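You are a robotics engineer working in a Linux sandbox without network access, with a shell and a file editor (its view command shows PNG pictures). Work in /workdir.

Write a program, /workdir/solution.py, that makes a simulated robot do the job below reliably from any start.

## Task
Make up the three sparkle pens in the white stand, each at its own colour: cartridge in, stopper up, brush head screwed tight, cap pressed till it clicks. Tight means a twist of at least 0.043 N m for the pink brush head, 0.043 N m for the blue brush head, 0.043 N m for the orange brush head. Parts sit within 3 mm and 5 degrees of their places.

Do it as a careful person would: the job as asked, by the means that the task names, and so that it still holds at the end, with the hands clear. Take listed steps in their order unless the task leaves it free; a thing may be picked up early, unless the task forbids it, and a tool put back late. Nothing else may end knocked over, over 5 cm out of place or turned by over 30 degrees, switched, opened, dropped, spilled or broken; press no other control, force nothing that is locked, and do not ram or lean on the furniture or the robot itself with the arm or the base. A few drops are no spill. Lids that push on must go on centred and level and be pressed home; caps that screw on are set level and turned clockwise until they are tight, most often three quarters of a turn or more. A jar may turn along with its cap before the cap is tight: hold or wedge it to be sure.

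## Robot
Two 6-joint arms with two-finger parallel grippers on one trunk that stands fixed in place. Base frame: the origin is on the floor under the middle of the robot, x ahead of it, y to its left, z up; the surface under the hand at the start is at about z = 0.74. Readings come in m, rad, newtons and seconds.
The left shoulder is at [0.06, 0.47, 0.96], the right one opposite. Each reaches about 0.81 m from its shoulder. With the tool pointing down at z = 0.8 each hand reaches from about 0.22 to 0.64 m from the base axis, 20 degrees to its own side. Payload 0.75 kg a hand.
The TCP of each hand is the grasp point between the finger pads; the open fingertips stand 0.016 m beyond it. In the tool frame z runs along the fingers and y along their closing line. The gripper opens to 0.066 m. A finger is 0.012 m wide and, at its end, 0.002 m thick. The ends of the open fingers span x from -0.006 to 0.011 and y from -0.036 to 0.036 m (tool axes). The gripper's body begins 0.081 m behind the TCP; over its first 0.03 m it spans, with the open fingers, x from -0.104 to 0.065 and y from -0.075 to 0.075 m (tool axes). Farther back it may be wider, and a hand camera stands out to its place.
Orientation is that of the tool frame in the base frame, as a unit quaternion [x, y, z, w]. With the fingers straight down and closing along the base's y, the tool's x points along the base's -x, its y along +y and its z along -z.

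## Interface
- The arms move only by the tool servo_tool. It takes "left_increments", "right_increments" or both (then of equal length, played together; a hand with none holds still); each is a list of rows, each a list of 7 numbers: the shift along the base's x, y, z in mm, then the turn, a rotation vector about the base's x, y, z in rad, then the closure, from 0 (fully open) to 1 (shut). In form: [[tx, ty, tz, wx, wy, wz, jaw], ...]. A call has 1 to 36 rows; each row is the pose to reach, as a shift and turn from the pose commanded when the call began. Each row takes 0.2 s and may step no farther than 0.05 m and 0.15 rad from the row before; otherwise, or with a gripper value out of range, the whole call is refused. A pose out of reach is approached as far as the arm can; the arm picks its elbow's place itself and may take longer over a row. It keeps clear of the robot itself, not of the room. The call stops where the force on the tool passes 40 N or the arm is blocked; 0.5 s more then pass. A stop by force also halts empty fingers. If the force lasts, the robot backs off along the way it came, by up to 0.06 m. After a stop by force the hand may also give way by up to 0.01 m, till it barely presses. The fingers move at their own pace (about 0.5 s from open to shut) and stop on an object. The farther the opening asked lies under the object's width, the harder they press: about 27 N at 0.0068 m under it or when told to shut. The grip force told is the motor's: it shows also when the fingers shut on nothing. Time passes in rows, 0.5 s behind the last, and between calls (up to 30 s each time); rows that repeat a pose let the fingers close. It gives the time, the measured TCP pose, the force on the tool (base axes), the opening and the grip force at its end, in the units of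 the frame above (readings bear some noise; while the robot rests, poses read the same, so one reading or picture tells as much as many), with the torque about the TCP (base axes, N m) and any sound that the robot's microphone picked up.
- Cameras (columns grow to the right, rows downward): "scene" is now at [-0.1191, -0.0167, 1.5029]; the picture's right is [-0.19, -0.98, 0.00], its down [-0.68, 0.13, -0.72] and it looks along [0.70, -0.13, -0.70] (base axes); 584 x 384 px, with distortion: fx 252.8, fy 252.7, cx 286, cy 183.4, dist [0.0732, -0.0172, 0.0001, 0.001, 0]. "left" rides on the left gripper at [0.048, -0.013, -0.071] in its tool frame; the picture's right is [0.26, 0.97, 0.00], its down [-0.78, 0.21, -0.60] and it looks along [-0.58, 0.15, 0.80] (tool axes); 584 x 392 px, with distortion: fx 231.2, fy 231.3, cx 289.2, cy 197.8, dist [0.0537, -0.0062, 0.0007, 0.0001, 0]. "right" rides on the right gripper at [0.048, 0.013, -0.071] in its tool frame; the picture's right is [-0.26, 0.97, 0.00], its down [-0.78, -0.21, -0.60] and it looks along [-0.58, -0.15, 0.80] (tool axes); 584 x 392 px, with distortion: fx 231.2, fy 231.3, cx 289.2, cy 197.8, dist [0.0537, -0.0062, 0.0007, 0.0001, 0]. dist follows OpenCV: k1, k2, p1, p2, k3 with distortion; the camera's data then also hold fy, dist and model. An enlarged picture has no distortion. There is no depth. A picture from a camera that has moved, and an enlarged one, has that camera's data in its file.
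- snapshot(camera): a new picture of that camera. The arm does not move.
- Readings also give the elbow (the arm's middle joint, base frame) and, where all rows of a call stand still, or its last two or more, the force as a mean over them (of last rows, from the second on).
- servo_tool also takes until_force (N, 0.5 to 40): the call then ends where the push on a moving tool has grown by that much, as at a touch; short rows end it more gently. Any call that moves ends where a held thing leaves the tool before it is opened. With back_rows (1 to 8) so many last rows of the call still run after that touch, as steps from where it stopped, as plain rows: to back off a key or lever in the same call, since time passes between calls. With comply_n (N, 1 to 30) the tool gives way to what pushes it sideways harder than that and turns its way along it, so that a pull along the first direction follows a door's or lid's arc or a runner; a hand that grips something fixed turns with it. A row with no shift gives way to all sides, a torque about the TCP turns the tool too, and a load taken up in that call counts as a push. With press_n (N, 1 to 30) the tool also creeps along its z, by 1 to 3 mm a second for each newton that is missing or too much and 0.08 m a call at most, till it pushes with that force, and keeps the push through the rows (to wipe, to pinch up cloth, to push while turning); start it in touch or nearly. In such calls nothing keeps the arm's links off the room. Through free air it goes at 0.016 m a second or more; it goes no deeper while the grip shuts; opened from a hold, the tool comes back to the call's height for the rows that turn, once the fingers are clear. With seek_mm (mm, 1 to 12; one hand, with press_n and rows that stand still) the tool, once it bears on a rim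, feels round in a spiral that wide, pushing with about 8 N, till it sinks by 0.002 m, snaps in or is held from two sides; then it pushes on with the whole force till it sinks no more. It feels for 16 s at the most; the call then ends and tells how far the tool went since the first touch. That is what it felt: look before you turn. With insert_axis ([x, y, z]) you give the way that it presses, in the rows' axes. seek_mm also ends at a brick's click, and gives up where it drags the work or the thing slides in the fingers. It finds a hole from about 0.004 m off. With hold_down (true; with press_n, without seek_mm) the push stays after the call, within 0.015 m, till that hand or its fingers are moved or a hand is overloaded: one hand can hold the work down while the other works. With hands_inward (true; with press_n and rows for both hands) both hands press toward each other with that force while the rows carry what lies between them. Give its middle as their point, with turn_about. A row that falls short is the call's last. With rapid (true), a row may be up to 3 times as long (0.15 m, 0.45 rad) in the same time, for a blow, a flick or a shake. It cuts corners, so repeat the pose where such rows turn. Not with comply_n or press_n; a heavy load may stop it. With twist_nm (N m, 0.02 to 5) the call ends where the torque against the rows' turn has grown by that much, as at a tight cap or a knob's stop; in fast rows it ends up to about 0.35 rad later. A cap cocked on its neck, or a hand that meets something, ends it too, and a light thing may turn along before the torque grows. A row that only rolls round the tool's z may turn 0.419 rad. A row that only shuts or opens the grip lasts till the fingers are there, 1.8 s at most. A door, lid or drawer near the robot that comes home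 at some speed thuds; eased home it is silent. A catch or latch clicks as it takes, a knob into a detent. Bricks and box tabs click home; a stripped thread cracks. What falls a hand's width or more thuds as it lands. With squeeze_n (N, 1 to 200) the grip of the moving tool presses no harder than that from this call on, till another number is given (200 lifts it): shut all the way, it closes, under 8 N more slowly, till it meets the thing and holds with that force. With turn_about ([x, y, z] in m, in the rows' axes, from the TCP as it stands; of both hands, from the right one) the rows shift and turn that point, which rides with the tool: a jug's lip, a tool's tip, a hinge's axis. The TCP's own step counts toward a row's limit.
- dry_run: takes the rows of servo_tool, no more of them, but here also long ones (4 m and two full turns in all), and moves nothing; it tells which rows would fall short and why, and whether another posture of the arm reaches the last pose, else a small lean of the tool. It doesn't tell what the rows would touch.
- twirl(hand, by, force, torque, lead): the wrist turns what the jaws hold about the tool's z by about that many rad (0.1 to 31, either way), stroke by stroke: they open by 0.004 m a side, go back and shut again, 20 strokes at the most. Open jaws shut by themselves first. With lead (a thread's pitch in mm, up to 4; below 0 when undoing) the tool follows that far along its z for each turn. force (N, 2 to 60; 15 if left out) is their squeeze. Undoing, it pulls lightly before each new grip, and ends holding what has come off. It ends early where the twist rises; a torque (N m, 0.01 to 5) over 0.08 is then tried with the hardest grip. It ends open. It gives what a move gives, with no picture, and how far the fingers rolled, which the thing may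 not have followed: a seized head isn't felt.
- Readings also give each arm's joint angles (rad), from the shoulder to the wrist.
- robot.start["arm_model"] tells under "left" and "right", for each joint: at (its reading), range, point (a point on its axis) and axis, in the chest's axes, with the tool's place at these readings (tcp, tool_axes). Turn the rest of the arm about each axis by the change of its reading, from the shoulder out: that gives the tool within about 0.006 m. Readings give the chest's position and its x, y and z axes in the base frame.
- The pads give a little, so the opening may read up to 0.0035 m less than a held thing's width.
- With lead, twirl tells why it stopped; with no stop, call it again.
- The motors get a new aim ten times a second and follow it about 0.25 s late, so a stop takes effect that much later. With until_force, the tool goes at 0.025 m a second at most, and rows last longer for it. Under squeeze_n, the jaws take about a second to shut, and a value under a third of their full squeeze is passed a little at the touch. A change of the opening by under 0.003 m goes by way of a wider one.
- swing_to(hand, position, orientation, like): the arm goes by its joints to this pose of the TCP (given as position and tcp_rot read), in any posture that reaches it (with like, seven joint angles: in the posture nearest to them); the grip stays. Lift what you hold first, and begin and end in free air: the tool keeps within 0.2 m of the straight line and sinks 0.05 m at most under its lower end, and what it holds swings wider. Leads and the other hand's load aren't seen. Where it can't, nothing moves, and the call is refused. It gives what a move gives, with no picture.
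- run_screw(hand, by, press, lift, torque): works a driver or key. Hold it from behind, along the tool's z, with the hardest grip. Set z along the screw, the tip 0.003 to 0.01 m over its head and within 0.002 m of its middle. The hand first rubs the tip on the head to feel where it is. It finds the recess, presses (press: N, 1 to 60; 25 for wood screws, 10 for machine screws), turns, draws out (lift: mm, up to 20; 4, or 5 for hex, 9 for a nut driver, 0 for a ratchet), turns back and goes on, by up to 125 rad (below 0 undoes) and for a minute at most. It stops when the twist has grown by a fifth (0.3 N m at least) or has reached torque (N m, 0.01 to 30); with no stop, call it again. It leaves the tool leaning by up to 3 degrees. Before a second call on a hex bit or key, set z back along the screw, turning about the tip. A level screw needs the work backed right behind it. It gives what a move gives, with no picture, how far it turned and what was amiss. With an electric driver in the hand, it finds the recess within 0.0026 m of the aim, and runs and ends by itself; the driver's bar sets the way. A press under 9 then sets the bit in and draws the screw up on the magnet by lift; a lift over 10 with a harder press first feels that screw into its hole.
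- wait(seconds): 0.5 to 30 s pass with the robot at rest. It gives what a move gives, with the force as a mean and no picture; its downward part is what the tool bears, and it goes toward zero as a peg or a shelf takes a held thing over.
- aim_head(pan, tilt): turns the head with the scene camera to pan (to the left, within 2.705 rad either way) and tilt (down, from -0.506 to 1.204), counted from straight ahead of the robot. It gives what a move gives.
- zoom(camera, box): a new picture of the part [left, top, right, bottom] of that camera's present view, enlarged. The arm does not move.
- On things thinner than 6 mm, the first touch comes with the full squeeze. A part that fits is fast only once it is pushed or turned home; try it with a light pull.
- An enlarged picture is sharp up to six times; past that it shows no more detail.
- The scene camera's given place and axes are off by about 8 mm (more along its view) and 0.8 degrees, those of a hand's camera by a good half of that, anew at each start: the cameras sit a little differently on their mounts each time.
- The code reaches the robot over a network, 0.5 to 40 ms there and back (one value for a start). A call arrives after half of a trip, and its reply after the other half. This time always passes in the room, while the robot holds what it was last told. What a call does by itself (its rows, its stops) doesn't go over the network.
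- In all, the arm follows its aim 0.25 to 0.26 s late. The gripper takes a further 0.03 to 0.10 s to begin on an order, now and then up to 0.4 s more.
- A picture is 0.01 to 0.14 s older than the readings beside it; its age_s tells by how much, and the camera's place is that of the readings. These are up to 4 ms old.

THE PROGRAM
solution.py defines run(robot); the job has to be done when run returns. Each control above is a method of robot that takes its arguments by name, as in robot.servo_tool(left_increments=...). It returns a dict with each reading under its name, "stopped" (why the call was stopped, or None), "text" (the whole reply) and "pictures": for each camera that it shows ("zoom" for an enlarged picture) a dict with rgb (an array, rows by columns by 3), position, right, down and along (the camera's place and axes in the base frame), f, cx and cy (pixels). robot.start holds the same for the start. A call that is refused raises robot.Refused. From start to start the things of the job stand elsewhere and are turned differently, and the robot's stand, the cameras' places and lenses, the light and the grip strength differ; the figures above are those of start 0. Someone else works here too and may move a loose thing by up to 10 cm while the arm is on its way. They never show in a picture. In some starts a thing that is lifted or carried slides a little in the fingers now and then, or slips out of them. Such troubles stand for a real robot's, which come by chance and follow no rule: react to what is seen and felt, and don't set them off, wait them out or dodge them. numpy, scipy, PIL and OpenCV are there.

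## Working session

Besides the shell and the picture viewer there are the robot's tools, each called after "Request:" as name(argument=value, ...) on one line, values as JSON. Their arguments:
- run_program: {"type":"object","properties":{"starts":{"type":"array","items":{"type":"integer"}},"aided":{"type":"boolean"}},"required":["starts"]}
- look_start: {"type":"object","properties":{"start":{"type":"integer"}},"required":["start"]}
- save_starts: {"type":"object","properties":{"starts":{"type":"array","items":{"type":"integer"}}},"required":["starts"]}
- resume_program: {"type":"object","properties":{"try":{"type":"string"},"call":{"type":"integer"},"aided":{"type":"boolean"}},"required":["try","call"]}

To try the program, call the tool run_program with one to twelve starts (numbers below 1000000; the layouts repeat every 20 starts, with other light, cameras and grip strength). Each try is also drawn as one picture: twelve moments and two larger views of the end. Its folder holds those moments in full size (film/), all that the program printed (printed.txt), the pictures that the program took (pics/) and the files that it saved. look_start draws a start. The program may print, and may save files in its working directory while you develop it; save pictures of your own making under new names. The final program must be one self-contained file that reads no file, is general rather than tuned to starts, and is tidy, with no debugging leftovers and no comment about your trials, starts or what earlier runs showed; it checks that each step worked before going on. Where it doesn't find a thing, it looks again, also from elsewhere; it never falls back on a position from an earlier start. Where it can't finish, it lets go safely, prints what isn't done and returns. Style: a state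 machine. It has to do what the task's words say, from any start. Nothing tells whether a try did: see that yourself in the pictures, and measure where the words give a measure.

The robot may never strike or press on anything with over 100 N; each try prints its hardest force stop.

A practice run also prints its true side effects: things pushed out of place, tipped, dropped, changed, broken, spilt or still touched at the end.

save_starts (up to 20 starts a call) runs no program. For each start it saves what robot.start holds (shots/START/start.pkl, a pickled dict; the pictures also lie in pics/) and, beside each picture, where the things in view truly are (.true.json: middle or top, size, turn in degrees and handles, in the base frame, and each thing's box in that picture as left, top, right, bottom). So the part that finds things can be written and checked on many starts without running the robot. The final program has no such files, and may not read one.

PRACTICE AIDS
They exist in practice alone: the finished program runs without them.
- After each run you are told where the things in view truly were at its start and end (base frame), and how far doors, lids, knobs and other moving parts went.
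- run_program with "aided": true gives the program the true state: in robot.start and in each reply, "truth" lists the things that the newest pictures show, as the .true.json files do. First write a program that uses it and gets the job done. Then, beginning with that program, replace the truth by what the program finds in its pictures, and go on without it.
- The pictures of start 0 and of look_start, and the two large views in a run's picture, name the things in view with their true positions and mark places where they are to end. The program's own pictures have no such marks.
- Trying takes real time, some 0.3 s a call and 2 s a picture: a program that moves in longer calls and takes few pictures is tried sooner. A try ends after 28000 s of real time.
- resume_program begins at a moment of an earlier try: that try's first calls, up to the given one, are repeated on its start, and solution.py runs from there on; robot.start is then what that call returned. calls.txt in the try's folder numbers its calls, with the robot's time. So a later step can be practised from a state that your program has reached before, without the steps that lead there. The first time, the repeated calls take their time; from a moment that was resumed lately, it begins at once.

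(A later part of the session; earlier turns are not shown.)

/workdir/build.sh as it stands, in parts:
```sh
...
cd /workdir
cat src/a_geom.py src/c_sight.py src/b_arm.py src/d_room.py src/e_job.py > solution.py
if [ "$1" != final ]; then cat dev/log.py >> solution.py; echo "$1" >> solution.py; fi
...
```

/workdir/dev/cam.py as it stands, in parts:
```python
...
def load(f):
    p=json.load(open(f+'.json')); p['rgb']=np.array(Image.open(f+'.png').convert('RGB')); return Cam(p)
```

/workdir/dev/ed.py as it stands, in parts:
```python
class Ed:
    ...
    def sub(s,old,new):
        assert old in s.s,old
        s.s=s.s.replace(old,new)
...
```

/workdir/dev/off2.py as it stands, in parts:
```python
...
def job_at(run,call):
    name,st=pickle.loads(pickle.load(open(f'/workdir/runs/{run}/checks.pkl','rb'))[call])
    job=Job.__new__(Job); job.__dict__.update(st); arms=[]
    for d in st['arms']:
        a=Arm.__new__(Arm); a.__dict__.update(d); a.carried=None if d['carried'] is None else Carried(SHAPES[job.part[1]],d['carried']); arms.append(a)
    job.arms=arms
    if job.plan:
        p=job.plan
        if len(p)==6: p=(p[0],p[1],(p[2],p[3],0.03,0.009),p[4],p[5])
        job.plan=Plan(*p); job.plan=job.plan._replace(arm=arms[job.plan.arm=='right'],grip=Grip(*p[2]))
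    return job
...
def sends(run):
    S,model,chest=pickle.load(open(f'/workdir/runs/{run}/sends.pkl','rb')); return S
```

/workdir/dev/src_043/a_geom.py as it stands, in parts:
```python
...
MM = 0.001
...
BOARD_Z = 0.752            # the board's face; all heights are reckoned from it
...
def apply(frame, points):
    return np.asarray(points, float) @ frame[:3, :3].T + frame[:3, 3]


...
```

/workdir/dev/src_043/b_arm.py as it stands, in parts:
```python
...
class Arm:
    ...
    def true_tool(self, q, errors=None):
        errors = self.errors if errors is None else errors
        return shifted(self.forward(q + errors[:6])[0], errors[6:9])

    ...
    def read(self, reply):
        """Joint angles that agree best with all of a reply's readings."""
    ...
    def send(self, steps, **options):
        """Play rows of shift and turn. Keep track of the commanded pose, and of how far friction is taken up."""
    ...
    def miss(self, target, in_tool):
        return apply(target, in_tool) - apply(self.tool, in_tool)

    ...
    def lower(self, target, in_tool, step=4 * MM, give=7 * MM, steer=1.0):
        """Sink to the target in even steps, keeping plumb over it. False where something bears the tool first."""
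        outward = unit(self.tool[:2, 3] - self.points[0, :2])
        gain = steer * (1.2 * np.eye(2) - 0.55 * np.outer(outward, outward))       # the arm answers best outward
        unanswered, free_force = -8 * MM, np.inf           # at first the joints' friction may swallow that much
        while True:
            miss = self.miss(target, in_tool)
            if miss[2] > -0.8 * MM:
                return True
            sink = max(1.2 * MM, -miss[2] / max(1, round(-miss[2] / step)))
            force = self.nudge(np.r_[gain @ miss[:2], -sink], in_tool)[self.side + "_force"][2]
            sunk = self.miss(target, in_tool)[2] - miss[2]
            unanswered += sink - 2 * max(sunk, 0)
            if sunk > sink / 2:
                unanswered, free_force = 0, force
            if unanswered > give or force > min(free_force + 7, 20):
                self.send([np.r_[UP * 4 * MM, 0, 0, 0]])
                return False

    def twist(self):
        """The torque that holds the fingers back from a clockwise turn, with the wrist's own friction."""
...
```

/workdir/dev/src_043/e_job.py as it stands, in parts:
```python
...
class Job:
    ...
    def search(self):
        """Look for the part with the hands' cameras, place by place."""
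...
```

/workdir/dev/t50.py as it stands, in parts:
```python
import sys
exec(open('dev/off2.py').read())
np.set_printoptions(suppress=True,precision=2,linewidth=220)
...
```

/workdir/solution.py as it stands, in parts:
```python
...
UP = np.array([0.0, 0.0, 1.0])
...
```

```bash
cd /workdir; cat > dev/t51.py <<'EOF'
import sys,glob,re
# all insert misses: depth of the foot (relative to entry) when the decisive lowering gave up
rows={}
for f in sorted(glob.glob('runs/03[2-9]_*/log.txt')+glob.glob('runs/04*/log.txt')):
    L=open(f).read().split('\n'); st=part=None; last=None; n=0
    for l in L:
        m=re.match(r"\[(\d+) .*\] (\w+) \('(\w+)', '(\w+)'\)",l)
        if m:
            if st=='insert':
                k=part[1]; rows.setdefault(k,[0,[]])[0]+=1
                if m[2] in('align','recover') and last:
                    gap={'barrel':10.5,'cartridge':17.5,'head':9.5,'cap':22.5}[k]
                    rows[k][1].append((f.split('/')[1],part[0][:2],round(-last[0]-gap,1),last[1]))
            st,part,last=m[2],(m[3],m[4]),None; continue
        m=re.search(r"lower (\w+) n(\d+) miss\[(.*)\] F\[(.*)\]",l)
        if m: last=(float(m[3].split()[2]),float(m[4].split(',')[2]))
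for k,(n,r) in rows.items():
    print(k,n,'inserts',len(r),'misses'); print('  ',[(a[:3]+a[9:],b,c,d) for a,b,c,d in r])
EOF
python3 dev/t51.py
```

```text
barrel 230 inserts 18 misses
   [('03258', 'pi', -1.4, 7.5), ('03258', 'pi', 0.2, 9.0), ('03258', 'pi', 0.2, 12.0), ('03258', 'pi', -1.2, 4.9), ('03522', 'bl', 0.8, 6.0), ('036101', 'or', 0.2, 10.3), ('036103', 'bl', -0.9, 5.6), ('036105', 'bl', -1.7, 2.1), ('037104', 'or', 2.6, 13.0), ('037111', 'pi', -2.8, 2.0), ('037111', 'pi', -0.8, 6.4), ('037111', 'pi', -0.7, 5.7), ('041105', 'pi', -1.0, 6.2), ('041116', 'pi', -1.4, 6.0), ('04258', 'bl', -2.7, 1.6), ('044212', 'bl', -4.7, 1.6), ('044212', 'bl', 1.1, 5.0), ('044214', 'pi', 2.5, 14.5)]
cartridge 172 inserts 0 misses
   []
head 153 inserts 0 misses
   []
cap 152 inserts 1 misses
   [('03431', 'or', -4.8, -0.6)]
```

```bash
cd /workdir; cat > dev/t52.py <<'EOF'
import sys,glob,collections
exec(open('dev/off2.py').read())
out=collections.defaultdict(list)
for f in sorted(glob.glob('runs/03[4-7]_*/sends.pkl')+glob.glob('runs/04*/sends.pkl')):
    run=f.split('/')[1]
    try:
        S=sends(run); ch=pickle.load(open(f'runs/{run}/checks.pkl','rb')); keys=sorted(ch); job=job_at(run,keys[-1])
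    except Exception as e: print(run,repr(e)[:60]); continue
    arms={a.side:a for a in job.arms}
    for i,d in enumerate(S):
        if len(d['steps'])==1 and np.allclose(d['steps'][0],[0,0,0.004,0,0,0]) and 'point' in S[i-1]:
            a=arms[d['side']]; p=S[i-1]['point']
            z0,z1=[apply(a.true_tool(q,d['errors']),p)[2] for q in (d['q'],d['q2'])]
            k=max(k for k in keys if k<d['call']); part=pickle.loads(ch[k])[1]['part']
            out[d['state'],part[1]].append((round((z0-z1)/MM,1),run,round((z1-BOARD_Z)/MM,1),d['reply'][d['side']+'_force'][2]))
for k,v in out.items():
    v.sort(reverse=True); print(k,len(v),[(float(a),b,float(c),e) for a,b,c,e in v[:7] if a>0.3])
EOF
python3 dev/t52.py 2>&1 | tail -20
```

```text
('insert', 'cap') 2 []
('put_aside', 'head') 3 []
('insert', 'barrel') 22 [(7.5, '042_start105', 21.3, 1.4), (3.7, '044_start212', 25.3, 1.6), (1.4, '042_start58', 27.3, 1.6), (1.2, '037_start111', 27.2, 2.0), (0.8, '036_start105', 28.3, 2.1)]
('insert', 'head') 8 []
('put_aside', 'cartridge') 2 []
('pick', 'barrel') 2 []
('put_aside', 'barrel') 3 []
('pick', 'cap') 1 []
```

```bash
cd /workdir; python3 - <<'EOF'
exec(open('dev/ed.py').read())
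with Ed('src/b_arm.py') as e:
    e.sub('''                self.send([np.r_[UP * 4 * MM, 0, 0, 0]])
                return False
''','''                self.send([np.r_[UP * 4 * MM, 0, 0, 0]])
                slipped = self.miss(target, in_tool)[2] - miss[2] - sunk       # off a rim, as the push is eased
                return slipped > 0.7 * MM and self.lower(target, in_tool, step, give, steer)
''')
EOF
python3 dev/lint.py; ./build.sh final; cp solution.py dev/final_045.py; diff dev/final_043.py solution.py; python3 -c "import solution"
```

```text
undefined set()
attrs set()
unused {'_', '__init__'}
long []
1757 solution.py
875c875,876
<                 return False
---
>                 slipped = self.miss(target, in_tool)[2] - miss[2] - sunk       # off a rim, as the push is eased
>                 return slipped > 0.7 * MM and self.lower(target, in_tool, step, give, steer)
```

Request:
run_program(starts=[223,224,225,226,228,229,230,231,232,238,247,252])

```text
start 223: the program ran to its end; ended at 1889 s after 1464 calls; force stops 0; side effects: none; picture: runs/045_start223/film.png
truly, at the start (base frame, m): pink pen barrel middle [0.52, 0.18, 0.797], turned -90.0 degrees; pink ink cartridge middle [0.39, 0.125, 0.793], turned -90.0 degrees; blue pen barrel middle [0.52, 0.125, 0.797], turned -76.0 degrees; blue ink cartridge middle [0.39, 0.235, 0.793], turned -90.0 degrees; orange pen barrel middle [0.52, 0.235, 0.797], turned -110.0 degrees; orange ink cartridge middle [0.39, 0.18, 0.793], turned -90.0 degrees; pink brush head middle [0.459, -0.365, 0.776], turned -60.0 degrees; pink brush cap middle [0.427, -0.18, 0.77], turned 36.0 degrees; blue brush head middle [0.497, -0.152, 0.776], turned -73.0 degrees; blue brush cap middle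 [0.364, -0.343, 0.77], turned -8.0 degrees; orange brush head middle [0.57, -0.261, 0.776], turned -5.0 degrees; orange brush cap middle [0.419, -0.132, 0.77], turned -26.0 degrees; black project board middle [0.45, -0.03, 0.756], turned -90.0 degrees; pen stand middle [0.49, -0.03, 0.767], turned -90.0 degrees; address label middle [0.576, 0.41, 0.815], turned -90.0 degrees; red mailer right inner wall middle [0.41, 0.472, 0.741], turned to 0.0 degrees (shut 90.0, open 0.0)
truly, at the end (base frame, m): pink pen barrel middle [0.49, 0.02, 0.803], turned -150.0 degrees; blue pen barrel middle [0.49, -0.03, 0.803], turned -151.0 degrees; orange pen barrel middle [0.49, -0.08, 0.803], turned -90.0 degrees; pink brush head middle [0.49, 0.02, 0.864], turned -89.0 degrees; pink brush cap middle [0.49, 0.02, 0.878], turned -64.0 degrees; blue brush head middle [0.49, -0.03, 0.864], turned 49.0 degrees; blue brush cap middle [0.49, -0.03, 0.878], turned 173.0 degrees; orange brush head middle [0.49, -0.08, 0.864], turned -153.0 degrees; orange brush cap middle [0.49, -0.08, 0.878], turned 20.0 degrees; red mailer right front ear middle [0.325, 0.545, 0.741], turned to -0.0 degrees (shut 90.0, open 0.0); red mailer right outer wall middle [0.41, 0.537, 0.741], turned to -0.0 degrees (shut 90.0, open 0.0); red mailer front wall middle [0.324, 0.66, 0.741], turned to 0.0 degrees (shut 90.0, open 0.0); red mailer right wall top middle [0.41, 0.504, 0.741], turned to 0.0 degrees (shut 90.0, open 0.0); red mailer right inner wall middle [0.41, 0.472, 0.741], turned to 0.0 degrees (shut 90.0, open 0.0); red mailer middle [0.41, 0.66, 0.741], turned -90.0 degrees; red mailer right back ear middle [0.495, 0.545, 0.741], turned to 0.0 degrees (shut 90.0, open 0.0)
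truly, parts that move: red mailer right inner wall turns from 90 (shut) to 0 (open) degrees: 0 at the start, 0 to 0 on the way, 0 at the end; red mailer right front ear turns from 90 (shut) to 0 (open) degrees: -0 at the start, -0 to -0 on the way, -0 at the end; red mailer front wall turns from 90 (shut) to 0 (open) degrees: 0 at the start, 0 to 0 on the way, 0 at the end; red mailer right outer wall turns from 90 (shut) to 0 (open) degrees: -0 at the start, -0 to -0 on the way, -0 at the end; red mailer right wall top turns from 90 (shut) to 0 (open) degrees: 0 at the start, 0 to 0 on the way, 0 at the end; red mailer right back ear turns from 90 (shut) to 0 (open) degrees: 0 at the start, 0 to 0 on the way, 0 at the end
orange barrel: in place
blue barrel: in place
pink barrel: in place
orange cartridge: in place
blue cartridge: in place
pink cartridge: in place
pink head: in place
blue head: in place
orange head: in place
pink cap: in place
blue cap: in place
orange cap: in place
All three pens are made up.

start 224: the program ran to its end; ended at 1957 s after 1466 calls; force stops 0; side effects: none; picture: runs/045_start224/film.png
truly, at the start (base frame, m): pink pen barrel middle [0.52, 0.13, 0.797], turned -90.0 degrees; pink ink cartridge middle [0.39, 0.075, 0.793], turned -90.0 degrees; blue pen barrel middle [0.52, 0.075, 0.797], turned -76.0 degrees; blue ink cartridge middle [0.39, 0.185, 0.793], turned -90.0 degrees; orange pen barrel middle [0.52, 0.185, 0.797], turned -110.0 degrees; orange ink cartridge middle [0.39, 0.13, 0.793], turned -90.0 degrees; pink brush head middle [0.545, -0.374, 0.776], turned 127.0 degrees; pink brush cap middle [0.43, -0.255, 0.77], turned 110.0 degrees; blue brush head middle [0.546, -0.169, 0.776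], turned 111.0 degrees; blue brush cap middle [0.44, -0.355, 0.77], turned 104.0 degrees; orange brush head middle [0.556, -0.328, 0.776], turned -72.0 degrees; orange brush cap middle [0.402, -0.209, 0.77], turned 152.0 degrees; black project board middle [0.45, -0.08, 0.756], turned -90.0 degrees; pen stand middle [0.49, -0.08, 0.767], turned -90.0 degrees; address label middle [0.576, 0.36, 0.815], turned -90.0 degrees; label feeder middle [0.616, 0.36, 0.777], turned -90.0 degrees
truly, at the end (base frame, m): pink pen barrel middle [0.49, -0.03, 0.803], turned -91.0 degrees; blue pen barrel middle [0.49, -0.08, 0.803], turned -151.0 degrees; orange pen barrel middle [0.49, -0.13, 0.803], turned -90.0 degrees; pink brush head middle [0.49, -0.03, 0.864], turned -93.0 degrees; pink brush cap middle [0.49, -0.03, 0.878], turned -70.0 degrees; blue brush head middle [0.49, -0.08, 0.864], turned -148.0 degrees; blue brush cap middle [0.49, -0.08, 0.878], turned -61.0 degrees; orange brush head middle [0.49, -0.13, 0.864], turned 139.0 degrees; orange brush cap middle [0.49, -0.13, 0.878], turned -103.0 degrees; red mailer front wall middle [0.324, 0.61, 0.741], turned to 0.0 degrees (shut 90.0, open 0.0); red mailer right front ear middle [0.325, 0.495, 0.741], turned to -0.0 degrees (shut 90.0, open 0.0); red mailer middle [0.41, 0.61, 0.741], turned -90.0 degrees; red mailer right outer wall middle [0.41, 0.487, 0.741], turned to -0.0 degrees (shut 90.0, open 0.0); red mailer right wall top middle [0.41, 0.454, 0.741], turned to 0.0 degrees (shut 90.0, open 0.0); red mailer right inner wall middle [0.41, 0.422, 0.741], turned to 0.0 degrees (shut 90.0, open 0.0); red mailer left front ear middle [0.325, 0.725, 0.741], turned to -0.0 degrees (shut 90.0, open 0.0)
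truly, parts that move: red mailer right inner wall turns from 90 (shut) to 0 (open) degrees: 0 at the start, 0 to 0 on the way, 0 at the end; red mailer front wall turns from 90 (shut) to 0 (open) degrees: 0 at the start, 0 to 0 on the way, 0 at the end; red mailer right front ear turns from 90 (shut) to 0 (open) degrees: -0 at the start, -0 to -0 on the way, -0 at the end; red mailer right outer wall turns from 90 (shut) to 0 (open) degrees: -0 at the start, -0 to -0 on the way, -0 at the end; red mailer right wall top turns from 90 (shut) to 0 (open) degrees: 0 at the start, 0 to 0 on the way, 0 at the end; red mailer left front ear turns from 90 (shut) to 0 (open) degrees: -0 at the start, -0 to -0 on the way, -0 at the end
orange barrel: in place
blue barrel: in place
pink barrel: in place
orange cartridge: in place
blue cartridge: in place
pink cartridge: in place
pink head: in place
blue head: in place
orange head: in place
pink cap: in place
blue cap: in place
orange cap: in place
All three pens are made up.

start 225: the program ran to its end; ended at 1875 s after 1442 calls; force stops 0; side effects: none; picture: runs/045_start225/film.png
truly, at the start (base frame, m): pink pen barrel middle [0.42, 0.13, 0.797], turned -90.0 degrees; pink ink cartridge middle [0.29, 0.075, 0.793], turned -90.0 degrees; blue pen barrel middle [0.42, 0.075, 0.797], turned -76.0 degrees; blue ink cartridge middle [0.29, 0.185, 0.793], turned -90.0 degrees; orange pen barrel middle [0.42, 0.185, 0.797], turned -110.0 degrees; orange ink cartridge middle [0.29, 0.13, 0.793], turned -90.0 degrees; pink brush head middle [0.477, -0.355, 0.776], turned 136.0 degrees; pink brush cap middle [0.27, -0.291, 0.77], turned 16.0 degrees; blue brush head middle [0.331, -0.275,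 0.776], turned -102.0 degrees; blue brush cap middle [0.277, -0.383, 0.77], turned -153.0 degrees; orange brush head middle [0.377, -0.317, 0.776], turned -45.0 degrees; orange brush cap middle [0.315, -0.17, 0.77], turned 36.0 degrees; pen stand middle [0.39, -0.08, 0.767], turned -90.0 degrees; black project board middle [0.35, -0.08, 0.756], turned -90.0 degrees; sparkle pen leaflet middle [0.683, -0.001, 0.873], turned -79.0 degrees; address label middle [0.475, 0.36, 0.815], turned -90.0 degrees
truly, at the end (base frame, m): pink pen barrel middle [0.39, -0.03, 0.803], turned -150.0 degrees; blue pen barrel middle [0.39, -0.079, 0.803], turned -151.0 degrees; orange pen barrel middle [0.39, -0.129, 0.803], turned -31.0 degrees; pink brush head middle [0.39, -0.03, 0.864], turned -150.0 degrees; pink brush cap middle [0.39, -0.03, 0.878], turned -134.0 degrees; blue brush head middle [0.39, -0.079, 0.864], turned -119.0 degrees; blue brush cap middle [0.39, -0.079, 0.878], turned 28.0 degrees; orange brush head middle [0.39, -0.129, 0.864], turned -75.0 degrees; orange brush cap middle [0.39, -0.129, 0.878], turned 113.0 degrees; red mailer middle [0.31, 0.61, 0.741], turned -90.0 degrees; red mailer right outer wall middle [0.31, 0.487, 0.741], turned to -0.0 degrees (shut 90.0, open 0.0); red mailer front wall middle [0.224, 0.61, 0.741], turned to 0.0 degrees (shut 90.0, open 0.0); red mailer back wall middle [0.396, 0.61, 0.741], turned to -0.0 degrees (shut 90.0, open 0.0); red mailer right front ear middle [0.225, 0.495, 0.741], turned to -0.0 degrees (shut 90.0, open 0.0); red mailer right wall top middle [0.31, 0.454, 0.741], turned to 0.0 degrees (shut 90.0, open 0.0); red mailer right back ear middle [0.394, 0.495, 0.741], turned to 0.0 degrees (shut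 90.0, open 0.0)
truly, parts that move: red mailer right outer wall turns from 90 (shut) to 0 (open) degrees: -0 at the start, -0 to -0 on the way, -0 at the end; red mailer front wall turns from 90 (shut) to 0 (open) degrees: 0 at the start, 0 to 0 on the way, 0 at the end; red mailer right front ear turns from 90 (shut) to 0 (open) degrees: -0 at the start, -0 to -0 on the way, -0 at the end; red mailer right inner wall turns from 90 (shut) to 0 (open) degrees: 0 at the start, 0 to 0 on the way, 0 at the end; red mailer back wall turns from 90 (shut) to 0 (open) degrees: -0 at the start, -0 to -0 on the way, -0 at the end; red mailer right wall top turns from 90 (shut) to 0 (open) degrees: 0 at the start, 0 to 0 on the way, 0 at the end; red mailer right back ear turns from 90 (shut) to 0 (open) degrees: 0 at the start, 0 to 0 on the way, 0 at the end
orange barrel: in place
blue barrel: in place
pink barrel: in place
orange cartridge: in place
blue cartridge: in place
pink cartridge: in place
pink head: in place
blue head: in place
orange head: in place
pink cap: in place
blue cap: in place
orange cap: in place
All three pens are made up.

start 226: the program ran to its end; ended at 1873 s after 1462 calls; force stops 0; side effects: none; picture: runs/045_start226/film.png
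truly, at the start (base frame, m): pink pen barrel middle [0.47, 0.28, 0.797], turned -90.0 degrees; pink ink cartridge middle [0.34, 0.225, 0.793], turned -90.0 degrees; blue pen barrel middle [0.47, 0.225, 0.797], turned -76.0 degrees; blue ink cartridge middle [0.34, 0.335, 0.793], turned -90.0 degrees; orange pen barrel middle [0.47, 0.335, 0.797], turned -110.0 degrees; orange ink cartridge middle [0.34, 0.28, 0.793], turned -90.0 degrees; pink brush head middle [0.512, -0.261, 0.776], turned 164.0 degrees; pink brush cap middle [0.388, -0.158, 0.77], turned -50.0 degrees; blue brush head middle [0.431, -0.098, 0.776], turned 26.0 degrees; blue brush cap middle [0.351, -0.317, 0.748], turned -179.0 degrees; orange brush head middle [0.55, -0.159, 0.776], turned 91.0 degrees; orange brush cap middle [0.331, -0.118, 0.77], turned -42.0 degrees; pen stand middle [0.44, 0.07, 0.767], turned -90.0 degrees; black project board middle [0.4, 0.07, 0.756], turned -90.0 degrees; sparkle pen leaflet middle [0.729, 0.011, 0.873], turned -90.0 degrees
truly, at the end (base frame, m): pink pen barrel middle [0.44, 0.12, 0.803], turned -90.0 degrees; blue pen barrel middle [0.44, 0.07, 0.803], turned -150.0 degrees; orange pen barrel middle [0.44, 0.02, 0.803], turned -150.0 degrees; pink brush head middle [0.44, 0.12, 0.864], turned 117.0 degrees; pink brush cap middle [0.44, 0.12, 0.878], turned -170.0 degrees; blue brush head middle [0.44, 0.07, 0.864], turned 161.0 degrees; blue brush cap middle [0.44, 0.07, 0.878], turned -60.0 degrees; orange brush head middle [0.44, 0.02, 0.864], turned -29.0 degrees; orange brush cap middle [0.44, 0.02, 0.878], turned 1.0 degrees; red mailer right inner wall middle [0.36, 0.572, 0.741], turned to 0.0 degrees (shut 90.0, open 0.0); red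 mailer right wall top middle [0.36, 0.604, 0.741], turned to 0.0 degrees (shut 90.0, open 0.0); red mailer right front ear middle [0.275, 0.645, 0.741], turned to -0.0 degrees (shut 90.0, open 0.0); red mailer right outer wall middle [0.36, 0.637, 0.741], turned to -0.0 degrees (shut 90.0, open 0.0); address label middle [0.526, 0.51, 0.815], turned -90.0 degrees; red mailer right back ear middle [0.445, 0.645, 0.741], turned to 0.0 degrees (shut 90.0, open 0.0); red mailer front wall middle [0.274, 0.76, 0.741], turned to 0.0 degrees (shut 90.0, open 0.0)
truly, parts that move: red mailer right inner wall turns from 90 (shut) to 0 (open) degrees: 0 at the start, 0 to 0 on the way, 0 at the end; red mailer right wall top turns from 90 (shut) to 0 (open) degrees: 0 at the start, 0 to 0 on the way, 0 at the end; red mailer right front ear turns from 90 (shut) to 0 (open) degrees: -0 at the start, -0 to -0 on the way, -0 at the end; red mailer right outer wall turns from 90 (shut) to 0 (open) degrees: -0 at the start, -0 to -0 on the way, -0 at the end; red mailer right back ear turns from 90 (shut) to 0 (open) degrees: 0 at the start, 0 to 0 on the way, 0 at the end; red mailer front wall turns from 90 (shut) to 0 (open) degrees: 0 at the start, 0 to 0 on the way, 0 at the end
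orange barrel: in place
blue barrel: in place
pink barrel: in place
orange cartridge: in place
blue cartridge: in place
pink cartridge: in place
pink head: in place
blue head: in place
orange head: in place
pink cap: in place
blue cap: in place
orange cap: in place
All three pens are made up.

start 228: the program ran to its end; ended at 1834 s after 1477 calls; force stops 0; side effects: none; picture: runs/045_start228/film.png
truly, at the start (base frame, m): pink pen barrel middle [0.42, 0.23, 0.797], turned -90.0 degrees; pink ink cartridge middle [0.29, 0.175, 0.793], turned -90.0 degrees; blue pen barrel middle [0.42, 0.175, 0.797], turned -76.0 degrees; blue ink cartridge middle [0.29, 0.285, 0.793], turned -90.0 degrees; orange pen barrel middle [0.42, 0.285, 0.797], turned -110.0 degrees; orange ink cartridge middle [0.29, 0.23, 0.793], turned -90.0 degrees; pink brush head middle [0.487, -0.309, 0.776], turned 113.0 degrees; pink brush cap middle [0.277, -0.187, 0.77], turned -122.0 degrees; blue brush head middle [0.475, -0.123, 0.776], turned -105.0 degrees; blue brush cap middle [0.331, -0.288, 0.77], turned 23.0 degrees; orange brush head middle [0.369, -0.215, 0.776], turned -88.0 degrees; orange brush cap middle [0.336, -0.079, 0.77], turned -96.0 degrees; pen stand middle [0.39, 0.02, 0.767], turned -90.0 degrees; black project board middle [0.35, 0.02, 0.756], turned -90.0 degrees; address label middle [0.475, 0.46, 0.815], turned -90.0 degrees; sparkle pen leaflet middle [0.67, 0.02, 0.873], turned -79.0 degrees
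truly, at the end (base frame, m): pink pen barrel middle [0.39, 0.071, 0.803], turned -151.0 degrees; blue pen barrel middle [0.39, 0.021, 0.803], turned -151.0 degrees; orange pen barrel middle [0.39, -0.03, 0.803], turned -90.0 degrees; pink brush head middle [0.39, 0.071, 0.864], turned 20.0 degrees; pink brush cap middle [0.39, 0.071, 0.878], turned 118.0 degrees; blue brush head middle [0.39, 0.021, 0.864], turned 105.0 degrees; blue brush cap middle [0.39, 0.021, 0.878], turned -97.0 degrees; orange brush head middle [0.39, -0.03, 0.864], turned -43.0 degrees; orange brush cap middle [0.39, -0.03, 0.878], turned -51.0 degrees; address label middle [0.475, 0.46, 0.815], turned -90.0 degrees; red mailer right wall top middle [0.31, 0.554, 0.741], turned to 0.0 degrees (shut 90.0, open 0.0); red mailer right inner wall middle [0.31, 0.522, 0.741], turned to 0.0 degrees (shut 90.0, open 0.0); red mailer right outer wall middle [0.31, 0.587, 0.741], turned to -0.0 degrees (shut 90.0, open 0.0); red mailer right front ear middle [0.225, 0.595, 0.741], turned to -0.0 degrees (shut 90.0, open 0.0); red mailer right back ear middle [0.394, 0.595, 0.741], turned to 0.0 degrees (shut 90.0, open 0.0); red mailer middle [0.31, 0.71, 0.741], turned -90.0 degrees
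truly, parts that move: red mailer right wall top turns from 90 (shut) to 0 (open) degrees: 0 at the start, 0 to 0 on the way, 0 at the end; red mailer right outer wall turns from 90 (shut) to 0 (open) degrees: -0 at the start, -0 to -0 on the way, -0 at the end; red mailer right inner wall turns from 90 (shut) to 0 (open) degrees: 0 at the start, 0 to 0 on the way, 0 at the end; red mailer right lid wing turns from 90 (shut) to 0 (open) degrees: 0 at the start, 0 to 0 on the way, 0 at the end; red mailer right front ear turns from 90 (shut) to 0 (open) degrees: -0 at the start, -0 to -0 on the way, -0 at the end; red mailer right back ear turns from 90 (shut) to 0 (open) degrees: 0 at the start, 0 to 0 on the way, 0 at the end
orange barrel: in place
blue barrel: in place
pink barrel: in place
orange cartridge: in place
blue cartridge: in place
pink cartridge: in place
pink head: in place
blue head: in place
orange head: in place
pink cap: in place
blue cap: in place
orange cap: in place
All three pens are made up.

start 229: the program ran to its end; ended at 1972 s after 1545 calls; force stops 0; side effects: none; picture: runs/045_start229/film.png
truly, at the start (base frame, m): pink pen barrel middle [0.57, 0.23, 0.797], turned -90.0 degrees; pink ink cartridge middle [0.44, 0.175, 0.793], turned -90.0 degrees; blue pen barrel middle [0.57, 0.175, 0.797], turned -76.0 degrees; blue ink cartridge middle [0.44, 0.285, 0.793], turned -90.0 degrees; orange pen barrel middle [0.57, 0.285, 0.797], turned -110.0 degrees; orange ink cartridge middle [0.44, 0.23, 0.793], turned -90.0 degrees; pink brush head middle [0.506, -0.301, 0.776], turned 30.0 degrees; pink brush cap middle [0.44, -0.19, 0.77], turned -90.0 degrees; blue brush head middle [0.481, -0.168, 0.776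], turned -115.0 degrees; blue brush cap middle [0.377, -0.279, 0.77], turned -180.0 degrees; orange brush head middle [0.592, -0.21, 0.776], turned 103.0 degrees; orange brush cap middle [0.383, -0.109, 0.77], turned 103.0 degrees; black project board middle [0.5, 0.02, 0.756], turned -90.0 degrees; pen stand middle [0.54, 0.02, 0.767], turned -90.0 degrees
truly, at the end (base frame, m): pink pen barrel middle [0.54, 0.071, 0.803], turned -150.0 degrees; blue pen barrel middle [0.54, 0.02, 0.803], turned -151.0 degrees; orange pen barrel middle [0.54, -0.03, 0.803], turned -90.0 degrees; pink brush head middle [0.54, 0.071, 0.864], turned 149.0 degrees; pink brush cap middle [0.54, 0.071, 0.878], turned 166.0 degrees; blue brush head middle [0.54, 0.02, 0.864], turned -11.0 degrees; blue brush cap middle [0.54, 0.02, 0.878], turned 30.0 degrees; orange brush head middle [0.54, -0.03, 0.864], turned 14.0 degrees; orange brush cap middle [0.54, -0.03, 0.878], turned -16.0 degrees; red mailer right front ear middle [0.375, 0.595, 0.741], turned to -0.0 degrees (shut 90.0, open 0.0); red mailer right wall top middle [0.46, 0.554, 0.741], turned to 0.0 degrees (shut 90.0, open 0.0); red mailer right inner wall middle [0.46, 0.522, 0.741], turned to 0.0 degrees (shut 90.0, open 0.0); red mailer right outer wall middle [0.46, 0.587, 0.741], turned to -0.0 degrees (shut 90.0, open 0.0); red mailer front wall middle [0.374, 0.71, 0.741], turned to 0.0 degrees (shut 90.0, open 0.0); red mailer middle [0.46, 0.71, 0.741], turned -90.0 degrees; red mailer right back ear middle [0.545, 0.595, 0.741], turned to 0.0 degrees (shut 90.0, open 0.0)
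truly, parts that move: red mailer right front ear turns from 90 (shut) to 0 (open) degrees: -0 at the start, -0 to -0 on the way, -0 at the end; red mailer right wall top turns from 90 (shut) to 0 (open) degrees: 0 at the start, 0 to 0 on the way, 0 at the end; red mailer right outer wall turns from 90 (shut) to 0 (open) degrees: -0 at the start, -0 to -0 on the way, -0 at the end; red mailer front wall turns from 90 (shut) to 0 (open) degrees: 0 at the start, 0 to 0 on the way, 0 at the end; red mailer right inner wall turns from 90 (shut) to 0 (open) degrees: 0 at the start, 0 to 0 on the way, 0 at the end; red mailer right back ear turns from 90 (shut) to 0 (open) degrees: 0 at the start, 0 to 0 on the way, 0 at the end
orange barrel: in place
blue barrel: in place
pink barrel: in place
orange cartridge: in place
blue cartridge: in place
pink cartridge: in place
pink head: in place
blue head: in place
orange head: in place
pink cap: in place
blue cap: in place
orange cap: in place
All three pens are made up.

start 230: the program ran to its end; ended at 1932 s after 1481 calls; force stops 0; side effects: none; picture: runs/045_start230/film.png
truly, at the start (base frame, m): pink pen barrel middle [0.57, 0.18, 0.797], turned -90.0 degrees; pink ink cartridge middle [0.44, 0.125, 0.793], turned -90.0 degrees; blue pen barrel middle [0.57, 0.125, 0.797], turned -76.0 degrees; blue ink cartridge middle [0.44, 0.235, 0.793], turned -90.0 degrees; orange pen barrel middle [0.57, 0.235, 0.797], turned -110.0 degrees; orange ink cartridge middle [0.44, 0.18, 0.793], turned -90.0 degrees; pink brush head middle [0.497, -0.331, 0.776], turned 138.0 degrees; pink brush cap middle [0.37, -0.244, 0.77], turned 81.0 degrees; blue brush head middle [0.625, -0.19, 0.776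], turned -56.0 degrees; blue brush cap middle [0.471, -0.384, 0.77], turned -110.0 degrees; orange brush head middle [0.542, -0.247, 0.776], turned 29.0 degrees; orange brush cap middle [0.387, -0.199, 0.77], turned 132.0 degrees; black project board middle [0.5, -0.03, 0.756], turned -90.0 degrees; pen stand middle [0.54, -0.03, 0.767], turned -90.0 degrees
truly, at the end (base frame, m): pink pen barrel middle [0.541, 0.021, 0.803], turned -151.0 degrees; blue pen barrel middle [0.54, -0.029, 0.803], turned -151.0 degrees; orange pen barrel middle [0.54, -0.08, 0.803], turned -91.0 degrees; pink brush head middle [0.541, 0.021, 0.864], turned -133.0 degrees; pink brush cap middle [0.541, 0.021, 0.878], turned -52.0 degrees; blue brush head middle [0.54, -0.029, 0.864], turned -175.0 degrees; blue brush cap middle [0.54, -0.029, 0.878], turned 11.0 degrees; orange brush head middle [0.54, -0.08, 0.864], turned -105.0 degrees; orange brush cap middle [0.54, -0.08, 0.878], turned -60.0 degrees; red mailer right front ear middle [0.375, 0.545, 0.741], turned to -0.0 degrees (shut 90.0, open 0.0); red mailer front wall middle [0.374, 0.66, 0.741], turned to 0.0 degrees (shut 90.0, open 0.0); red mailer right outer wall middle [0.46, 0.537, 0.741], turned to -0.0 degrees (shut 90.0, open 0.0); red mailer right wall top middle [0.46, 0.504, 0.741], turned to 0.0 degrees (shut 90.0, open 0.0); red mailer right inner wall middle [0.46, 0.472, 0.741], turned to 0.0 degrees (shut 90.0, open 0.0); red mailer middle [0.46, 0.66, 0.741], turned -90.0 degrees; red mailer right back ear middle [0.545, 0.545, 0.741], turned to 0.0 degrees (shut 90.0, open 0.0)
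truly, parts that move: red mailer right front ear turns from 90 (shut) to 0 (open) degrees: -0 at the start, -0 to -0 on the way, -0 at the end; red mailer front wall turns from 90 (shut) to 0 (open) degrees: 0 at the start, 0 to 0 on the way, 0 at the end; red mailer right outer wall turns from 90 (shut) to 0 (open) degrees: -0 at the start, -0 to -0 on the way, -0 at the end; red mailer right wall top turns from 90 (shut) to 0 (open) degrees: 0 at the start, 0 to 0 on the way, 0 at the end; red mailer right inner wall turns from 90 (shut) to 0 (open) degrees: 0 at the start, 0 to 0 on the way, 0 at the end; red mailer right back ear turns from 90 (shut) to 0 (open) degrees: 0 at the start, 0 to 0 on the way, 0 at the end
orange barrel: in place
blue barrel: in place
pink barrel: in place
orange cartridge: in place
blue cartridge: in place
pink cartridge: in place
pink head: in place
blue head: in place
orange head: in place
pink cap: in place
blue cap: in place
orange cap: in place
All three pens are made up.

start 231: the program ran to its end; ended at 1947 s after 1459 calls; force stops 0; side effects: none; picture: runs/045_start231/film.png
truly, at the start (base frame, m): pink pen barrel middle [0.52, 0.28, 0.797], turned -90.0 degrees; pink ink cartridge middle [0.39, 0.225, 0.793], turned -90.0 degrees; blue pen barrel middle [0.52, 0.225, 0.797], turned -76.0 degrees; blue ink cartridge middle [0.39, 0.335, 0.793], turned -90.0 degrees; orange pen barrel middle [0.52, 0.335, 0.797], turned -110.0 degrees; orange ink cartridge middle [0.39, 0.28, 0.793], turned -90.0 degrees; pink brush head middle [0.472, -0.168, 0.776], turned 51.0 degrees; pink brush cap middle [0.34, -0.117, 0.77], turned 15.0 degrees; blue brush head middle [0.551, 0.03, 0.776],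 turned -16.0 degrees; blue brush cap middle [0.391, -0.163, 0.77], turned 113.0 degrees; orange brush head middle [0.558, -0.126, 0.776], turned -121.0 degrees; orange brush cap middle [0.42, 0.027, 0.77], turned 60.0 degrees; pen stand middle [0.49, 0.07, 0.767], turned -90.0 degrees; black project board middle [0.45, 0.07, 0.756], turned -90.0 degrees
truly, at the end (base frame, m): pink pen barrel middle [0.49, 0.121, 0.803], turned -150.0 degrees; blue pen barrel middle [0.49, 0.07, 0.803], turned -150.0 degrees; orange pen barrel middle [0.49, 0.02, 0.803], turned -91.0 degrees; pink brush cap middle [0.49, 0.121, 0.878], turned 30.0 degrees; blue brush head middle [0.49, 0.07, 0.864], turned -169.0 degrees; blue brush cap middle [0.49, 0.07, 0.878], turned -140.0 degrees; orange brush head middle [0.49, 0.02, 0.864], turned 103.0 degrees; orange brush cap middle [0.49, 0.02, 0.878], turned 75.0 degrees; red mailer right front ear middle [0.325, 0.645, 0.741], turned to -0.0 degrees (shut 90.0, open 0.0); red mailer right inner wall middle [0.41, 0.572, 0.741], turned to 0.0 degrees (shut 90.0, open 0.0); red mailer right wall top middle [0.41, 0.604, 0.741], turned to 0.0 degrees (shut 90.0, open 0.0); red mailer right outer wall middle [0.41, 0.637, 0.741], turned to -0.0 degrees (shut 90.0, open 0.0); address label middle [0.576, 0.51, 0.815], turned -90.0 degrees; red mailer front wall middle [0.324, 0.76, 0.741], turned to 0.0 degrees (shut 90.0, open 0.0); red mailer right back ear middle [0.495, 0.645, 0.741], turned to 0.0 degrees (shut 90.0, open 0.0); red mailer middle [0.41, 0.76, 0.741], turned -90.0 degrees
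truly, parts that move: red mailer right front ear turns from 90 (shut) to 0 (open) degrees: -0 at the start, -0 to -0 on the way, -0 at the end; red mailer right inner wall turns from 90 (shut) to 0 (open) degrees: 0 at the start, 0 to 0 on the way, 0 at the end; red mailer right wall top turns from 90 (shut) to 0 (open) degrees: 0 at the start, 0 to 0 on the way, 0 at the end; red mailer right outer wall turns from 90 (shut) to 0 (open) degrees: -0 at the start, -0 to -0 on the way, -0 at the end; red mailer front wall turns from 90 (shut) to 0 (open) degrees: 0 at the start, 0 to 0 on the way, 0 at the end; red mailer right back ear turns from 90 (shut) to 0 (open) degrees: 0 at the start, 0 to 0 on the way, 0 at the end
orange barrel: in place
blue barrel: in place
pink barrel: in place
orange cartridge: in place
blue cartridge: in place
pink cartridge: in place
pink head: in place
blue head: in place
orange head: in place
pink cap: in place
blue cap: in place
orange cap: in place
All three pens are made up.

start 232: the program ran to its end; ended at 1878 s after 1422 calls; force stops 0; side effects: none; picture: runs/045_start232/film.png
truly, at the start (base frame, m): pink pen barrel middle [0.52, 0.13, 0.797], turned -90.0 degrees; pink ink cartridge middle [0.39, 0.075, 0.793], turned -90.0 degrees; blue pen barrel middle [0.52, 0.075, 0.797], turned -76.0 degrees; blue ink cartridge middle [0.39, 0.185, 0.793], turned -90.0 degrees; orange pen barrel middle [0.52, 0.185, 0.797], turned -110.0 degrees; orange ink cartridge middle [0.39, 0.13, 0.793], turned -90.0 degrees; pink brush head middle [0.544, -0.323, 0.776], turned -143.0 degrees; pink brush cap middle [0.39, -0.29, 0.77], turned -90.0 degrees; blue brush head middle [0.437, -0.234, 0.776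], turned 80.0 degrees; blue brush cap middle [0.336, -0.372, 0.77], turned -174.0 degrees; orange brush head middle [0.562, -0.278, 0.776], turned -102.0 degrees; orange brush cap middle [0.381, -0.188, 0.77], turned 158.0 degrees; black project board middle [0.45, -0.08, 0.756], turned -90.0 degrees; pen stand middle [0.49, -0.08, 0.767], turned -90.0 degrees; address label middle [0.576, 0.36, 0.815], turned -90.0 degrees; red mailer right inner wall middle [0.41, 0.422, 0.741], turned to 0.0 degrees (shut 90.0, open 0.0)
truly, at the end (base frame, m): pink pen barrel middle [0.491, -0.029, 0.803], turned -90.0 degrees; blue pen barrel middle [0.49, -0.08, 0.803], turned -150.0 degrees; orange pen barrel middle [0.49, -0.13, 0.803], turned -92.0 degrees; pink brush head middle [0.491, -0.029, 0.864], turned 54.0 degrees; pink brush cap middle [0.491, -0.029, 0.878], turned 136.0 degrees; blue brush head middle [0.49, -0.08, 0.864], turned -87.0 degrees; blue brush cap middle [0.49, -0.08, 0.878], turned 8.0 degrees; orange brush head middle [0.49, -0.13, 0.864], turned 109.0 degrees; orange brush cap middle [0.49, -0.13, 0.878], turned -169.0 degrees; red mailer front wall middle [0.324, 0.61, 0.741], turned to 0.0 degrees (shut 90.0, open 0.0); red mailer right front ear middle [0.325, 0.495, 0.741], turned to -0.0 degrees (shut 90.0, open 0.0); red mailer middle [0.41, 0.61, 0.741], turned -90.0 degrees; red mailer right outer wall middle [0.41, 0.487, 0.741], turned to -0.0 degrees (shut 90.0, open 0.0); red mailer right wall top middle [0.41, 0.454, 0.741], turned to 0.0 degrees (shut 90.0, open 0.0); red mailer left front ear middle [0.325, 0.725, 0.741], turned to -0.0 degrees (shut 90.0, open 0.0); red mailer right inner wall middle [0.41, 0.422, 0.741], turned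 to 0.0 degrees (shut 90.0, open 0.0)
truly, parts that move: red mailer right inner wall turns from 90 (shut) to 0 (open) degrees: 0 at the start, 0 to 0 on the way, 0 at the end; red mailer front wall turns from 90 (shut) to 0 (open) degrees: 0 at the start, 0 to 0 on the way, 0 at the end; red mailer right front ear turns from 90 (shut) to 0 (open) degrees: -0 at the start, -0 to -0 on the way, -0 at the end; red mailer right outer wall turns from 90 (shut) to 0 (open) degrees: -0 at the start, -0 to -0 on the way, -0 at the end; red mailer right wall top turns from 90 (shut) to 0 (open) degrees: 0 at the start, 0 to 0 on the way, 0 at the end; red mailer left front ear turns from 90 (shut) to 0 (open) degrees: -0 at the start, -0 to -0 on the way, -0 at the end
orange barrel: in place
blue barrel: in place
pink barrel: in place
orange cartridge: in place
blue cartridge: in place
pink cartridge: in place
pink head: in place
blue head: in place
orange head: in place
pink cap: in place
blue cap: in place
orange cap: in place
All three pens are made up.

start 238: the program ran to its end; ended at 1930 s after 1387 calls; force stops 0; side effects: none; picture: runs/045_start238/film.png
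truly, at the start (base frame, m): pink pen barrel middle [0.47, 0.23, 0.797], turned -90.0 degrees; pink ink cartridge middle [0.34, 0.175, 0.793], turned -90.0 degrees; blue pen barrel middle [0.47, 0.175, 0.797], turned -76.0 degrees; blue ink cartridge middle [0.34, 0.285, 0.793], turned -90.0 degrees; orange pen barrel middle [0.47, 0.285, 0.797], turned -110.0 degrees; orange ink cartridge middle [0.34, 0.23, 0.793], turned -90.0 degrees; pink brush head middle [0.518, -0.229, 0.776], turned -174.0 degrees; pink brush cap middle [0.414, -0.17, 0.77], turned -127.0 degrees; blue brush head middle [0.455, -0.088, 0.776], turned -32.0 degrees; blue brush cap middle [0.42, -0.207, 0.77], turned 57.0 degrees; orange brush head middle [0.596, -0.158, 0.749], turned 91.0 degrees; orange brush cap middle [0.37, -0.13, 0.77], turned 38.0 degrees; pen stand middle [0.44, 0.02, 0.767], turned -90.0 degrees; black project board middle [0.4, 0.02, 0.756], turned -90.0 degrees; address label middle [0.526, 0.46, 0.815], turned -90.0 degrees; sparkle pen leaflet middle [0.722, -0.006, 0.873], turned -93.0 degrees
truly, at the end (base frame, m): pink pen barrel middle [0.44, 0.07, 0.803], turned -91.0 degrees; blue pen barrel middle [0.44, 0.02, 0.803], turned -151.0 degrees; orange pen barrel middle [0.44, -0.03, 0.803], turned -91.0 degrees; pink brush head middle [0.44, 0.07, 0.864], turned 137.0 degrees; pink brush cap middle [0.44, 0.07, 0.878], turned 38.0 degrees; blue brush head middle [0.44, 0.02, 0.864], turned 85.0 degrees; blue brush cap middle [0.44, 0.02, 0.878], turned 118.0 degrees; orange brush head middle [0.44, -0.029, 0.864], turned -91.0 degrees; orange brush cap middle [0.44, -0.029, 0.878], turned 99.0 degrees; red mailer right front ear middle [0.275,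 0.595, 0.741], turned to -0.0 degrees (shut 90.0, open 0.0); red mailer right wall top middle [0.36, 0.554, 0.741], turned to 0.0 degrees (shut 90.0, open 0.0); red mailer right outer wall middle [0.36, 0.587, 0.741], turned to -0.0 degrees (shut 90.0, open 0.0); red mailer right inner wall middle [0.36, 0.522, 0.741], turned to 0.0 degrees (shut 90.0, open 0.0); red mailer front wall middle [0.274, 0.71, 0.741], turned to 0.0 degrees (shut 90.0, open 0.0); red mailer middle [0.36, 0.71, 0.741], turned -90.0 degrees; address label middle [0.526, 0.46, 0.815], turned -90.0 degrees
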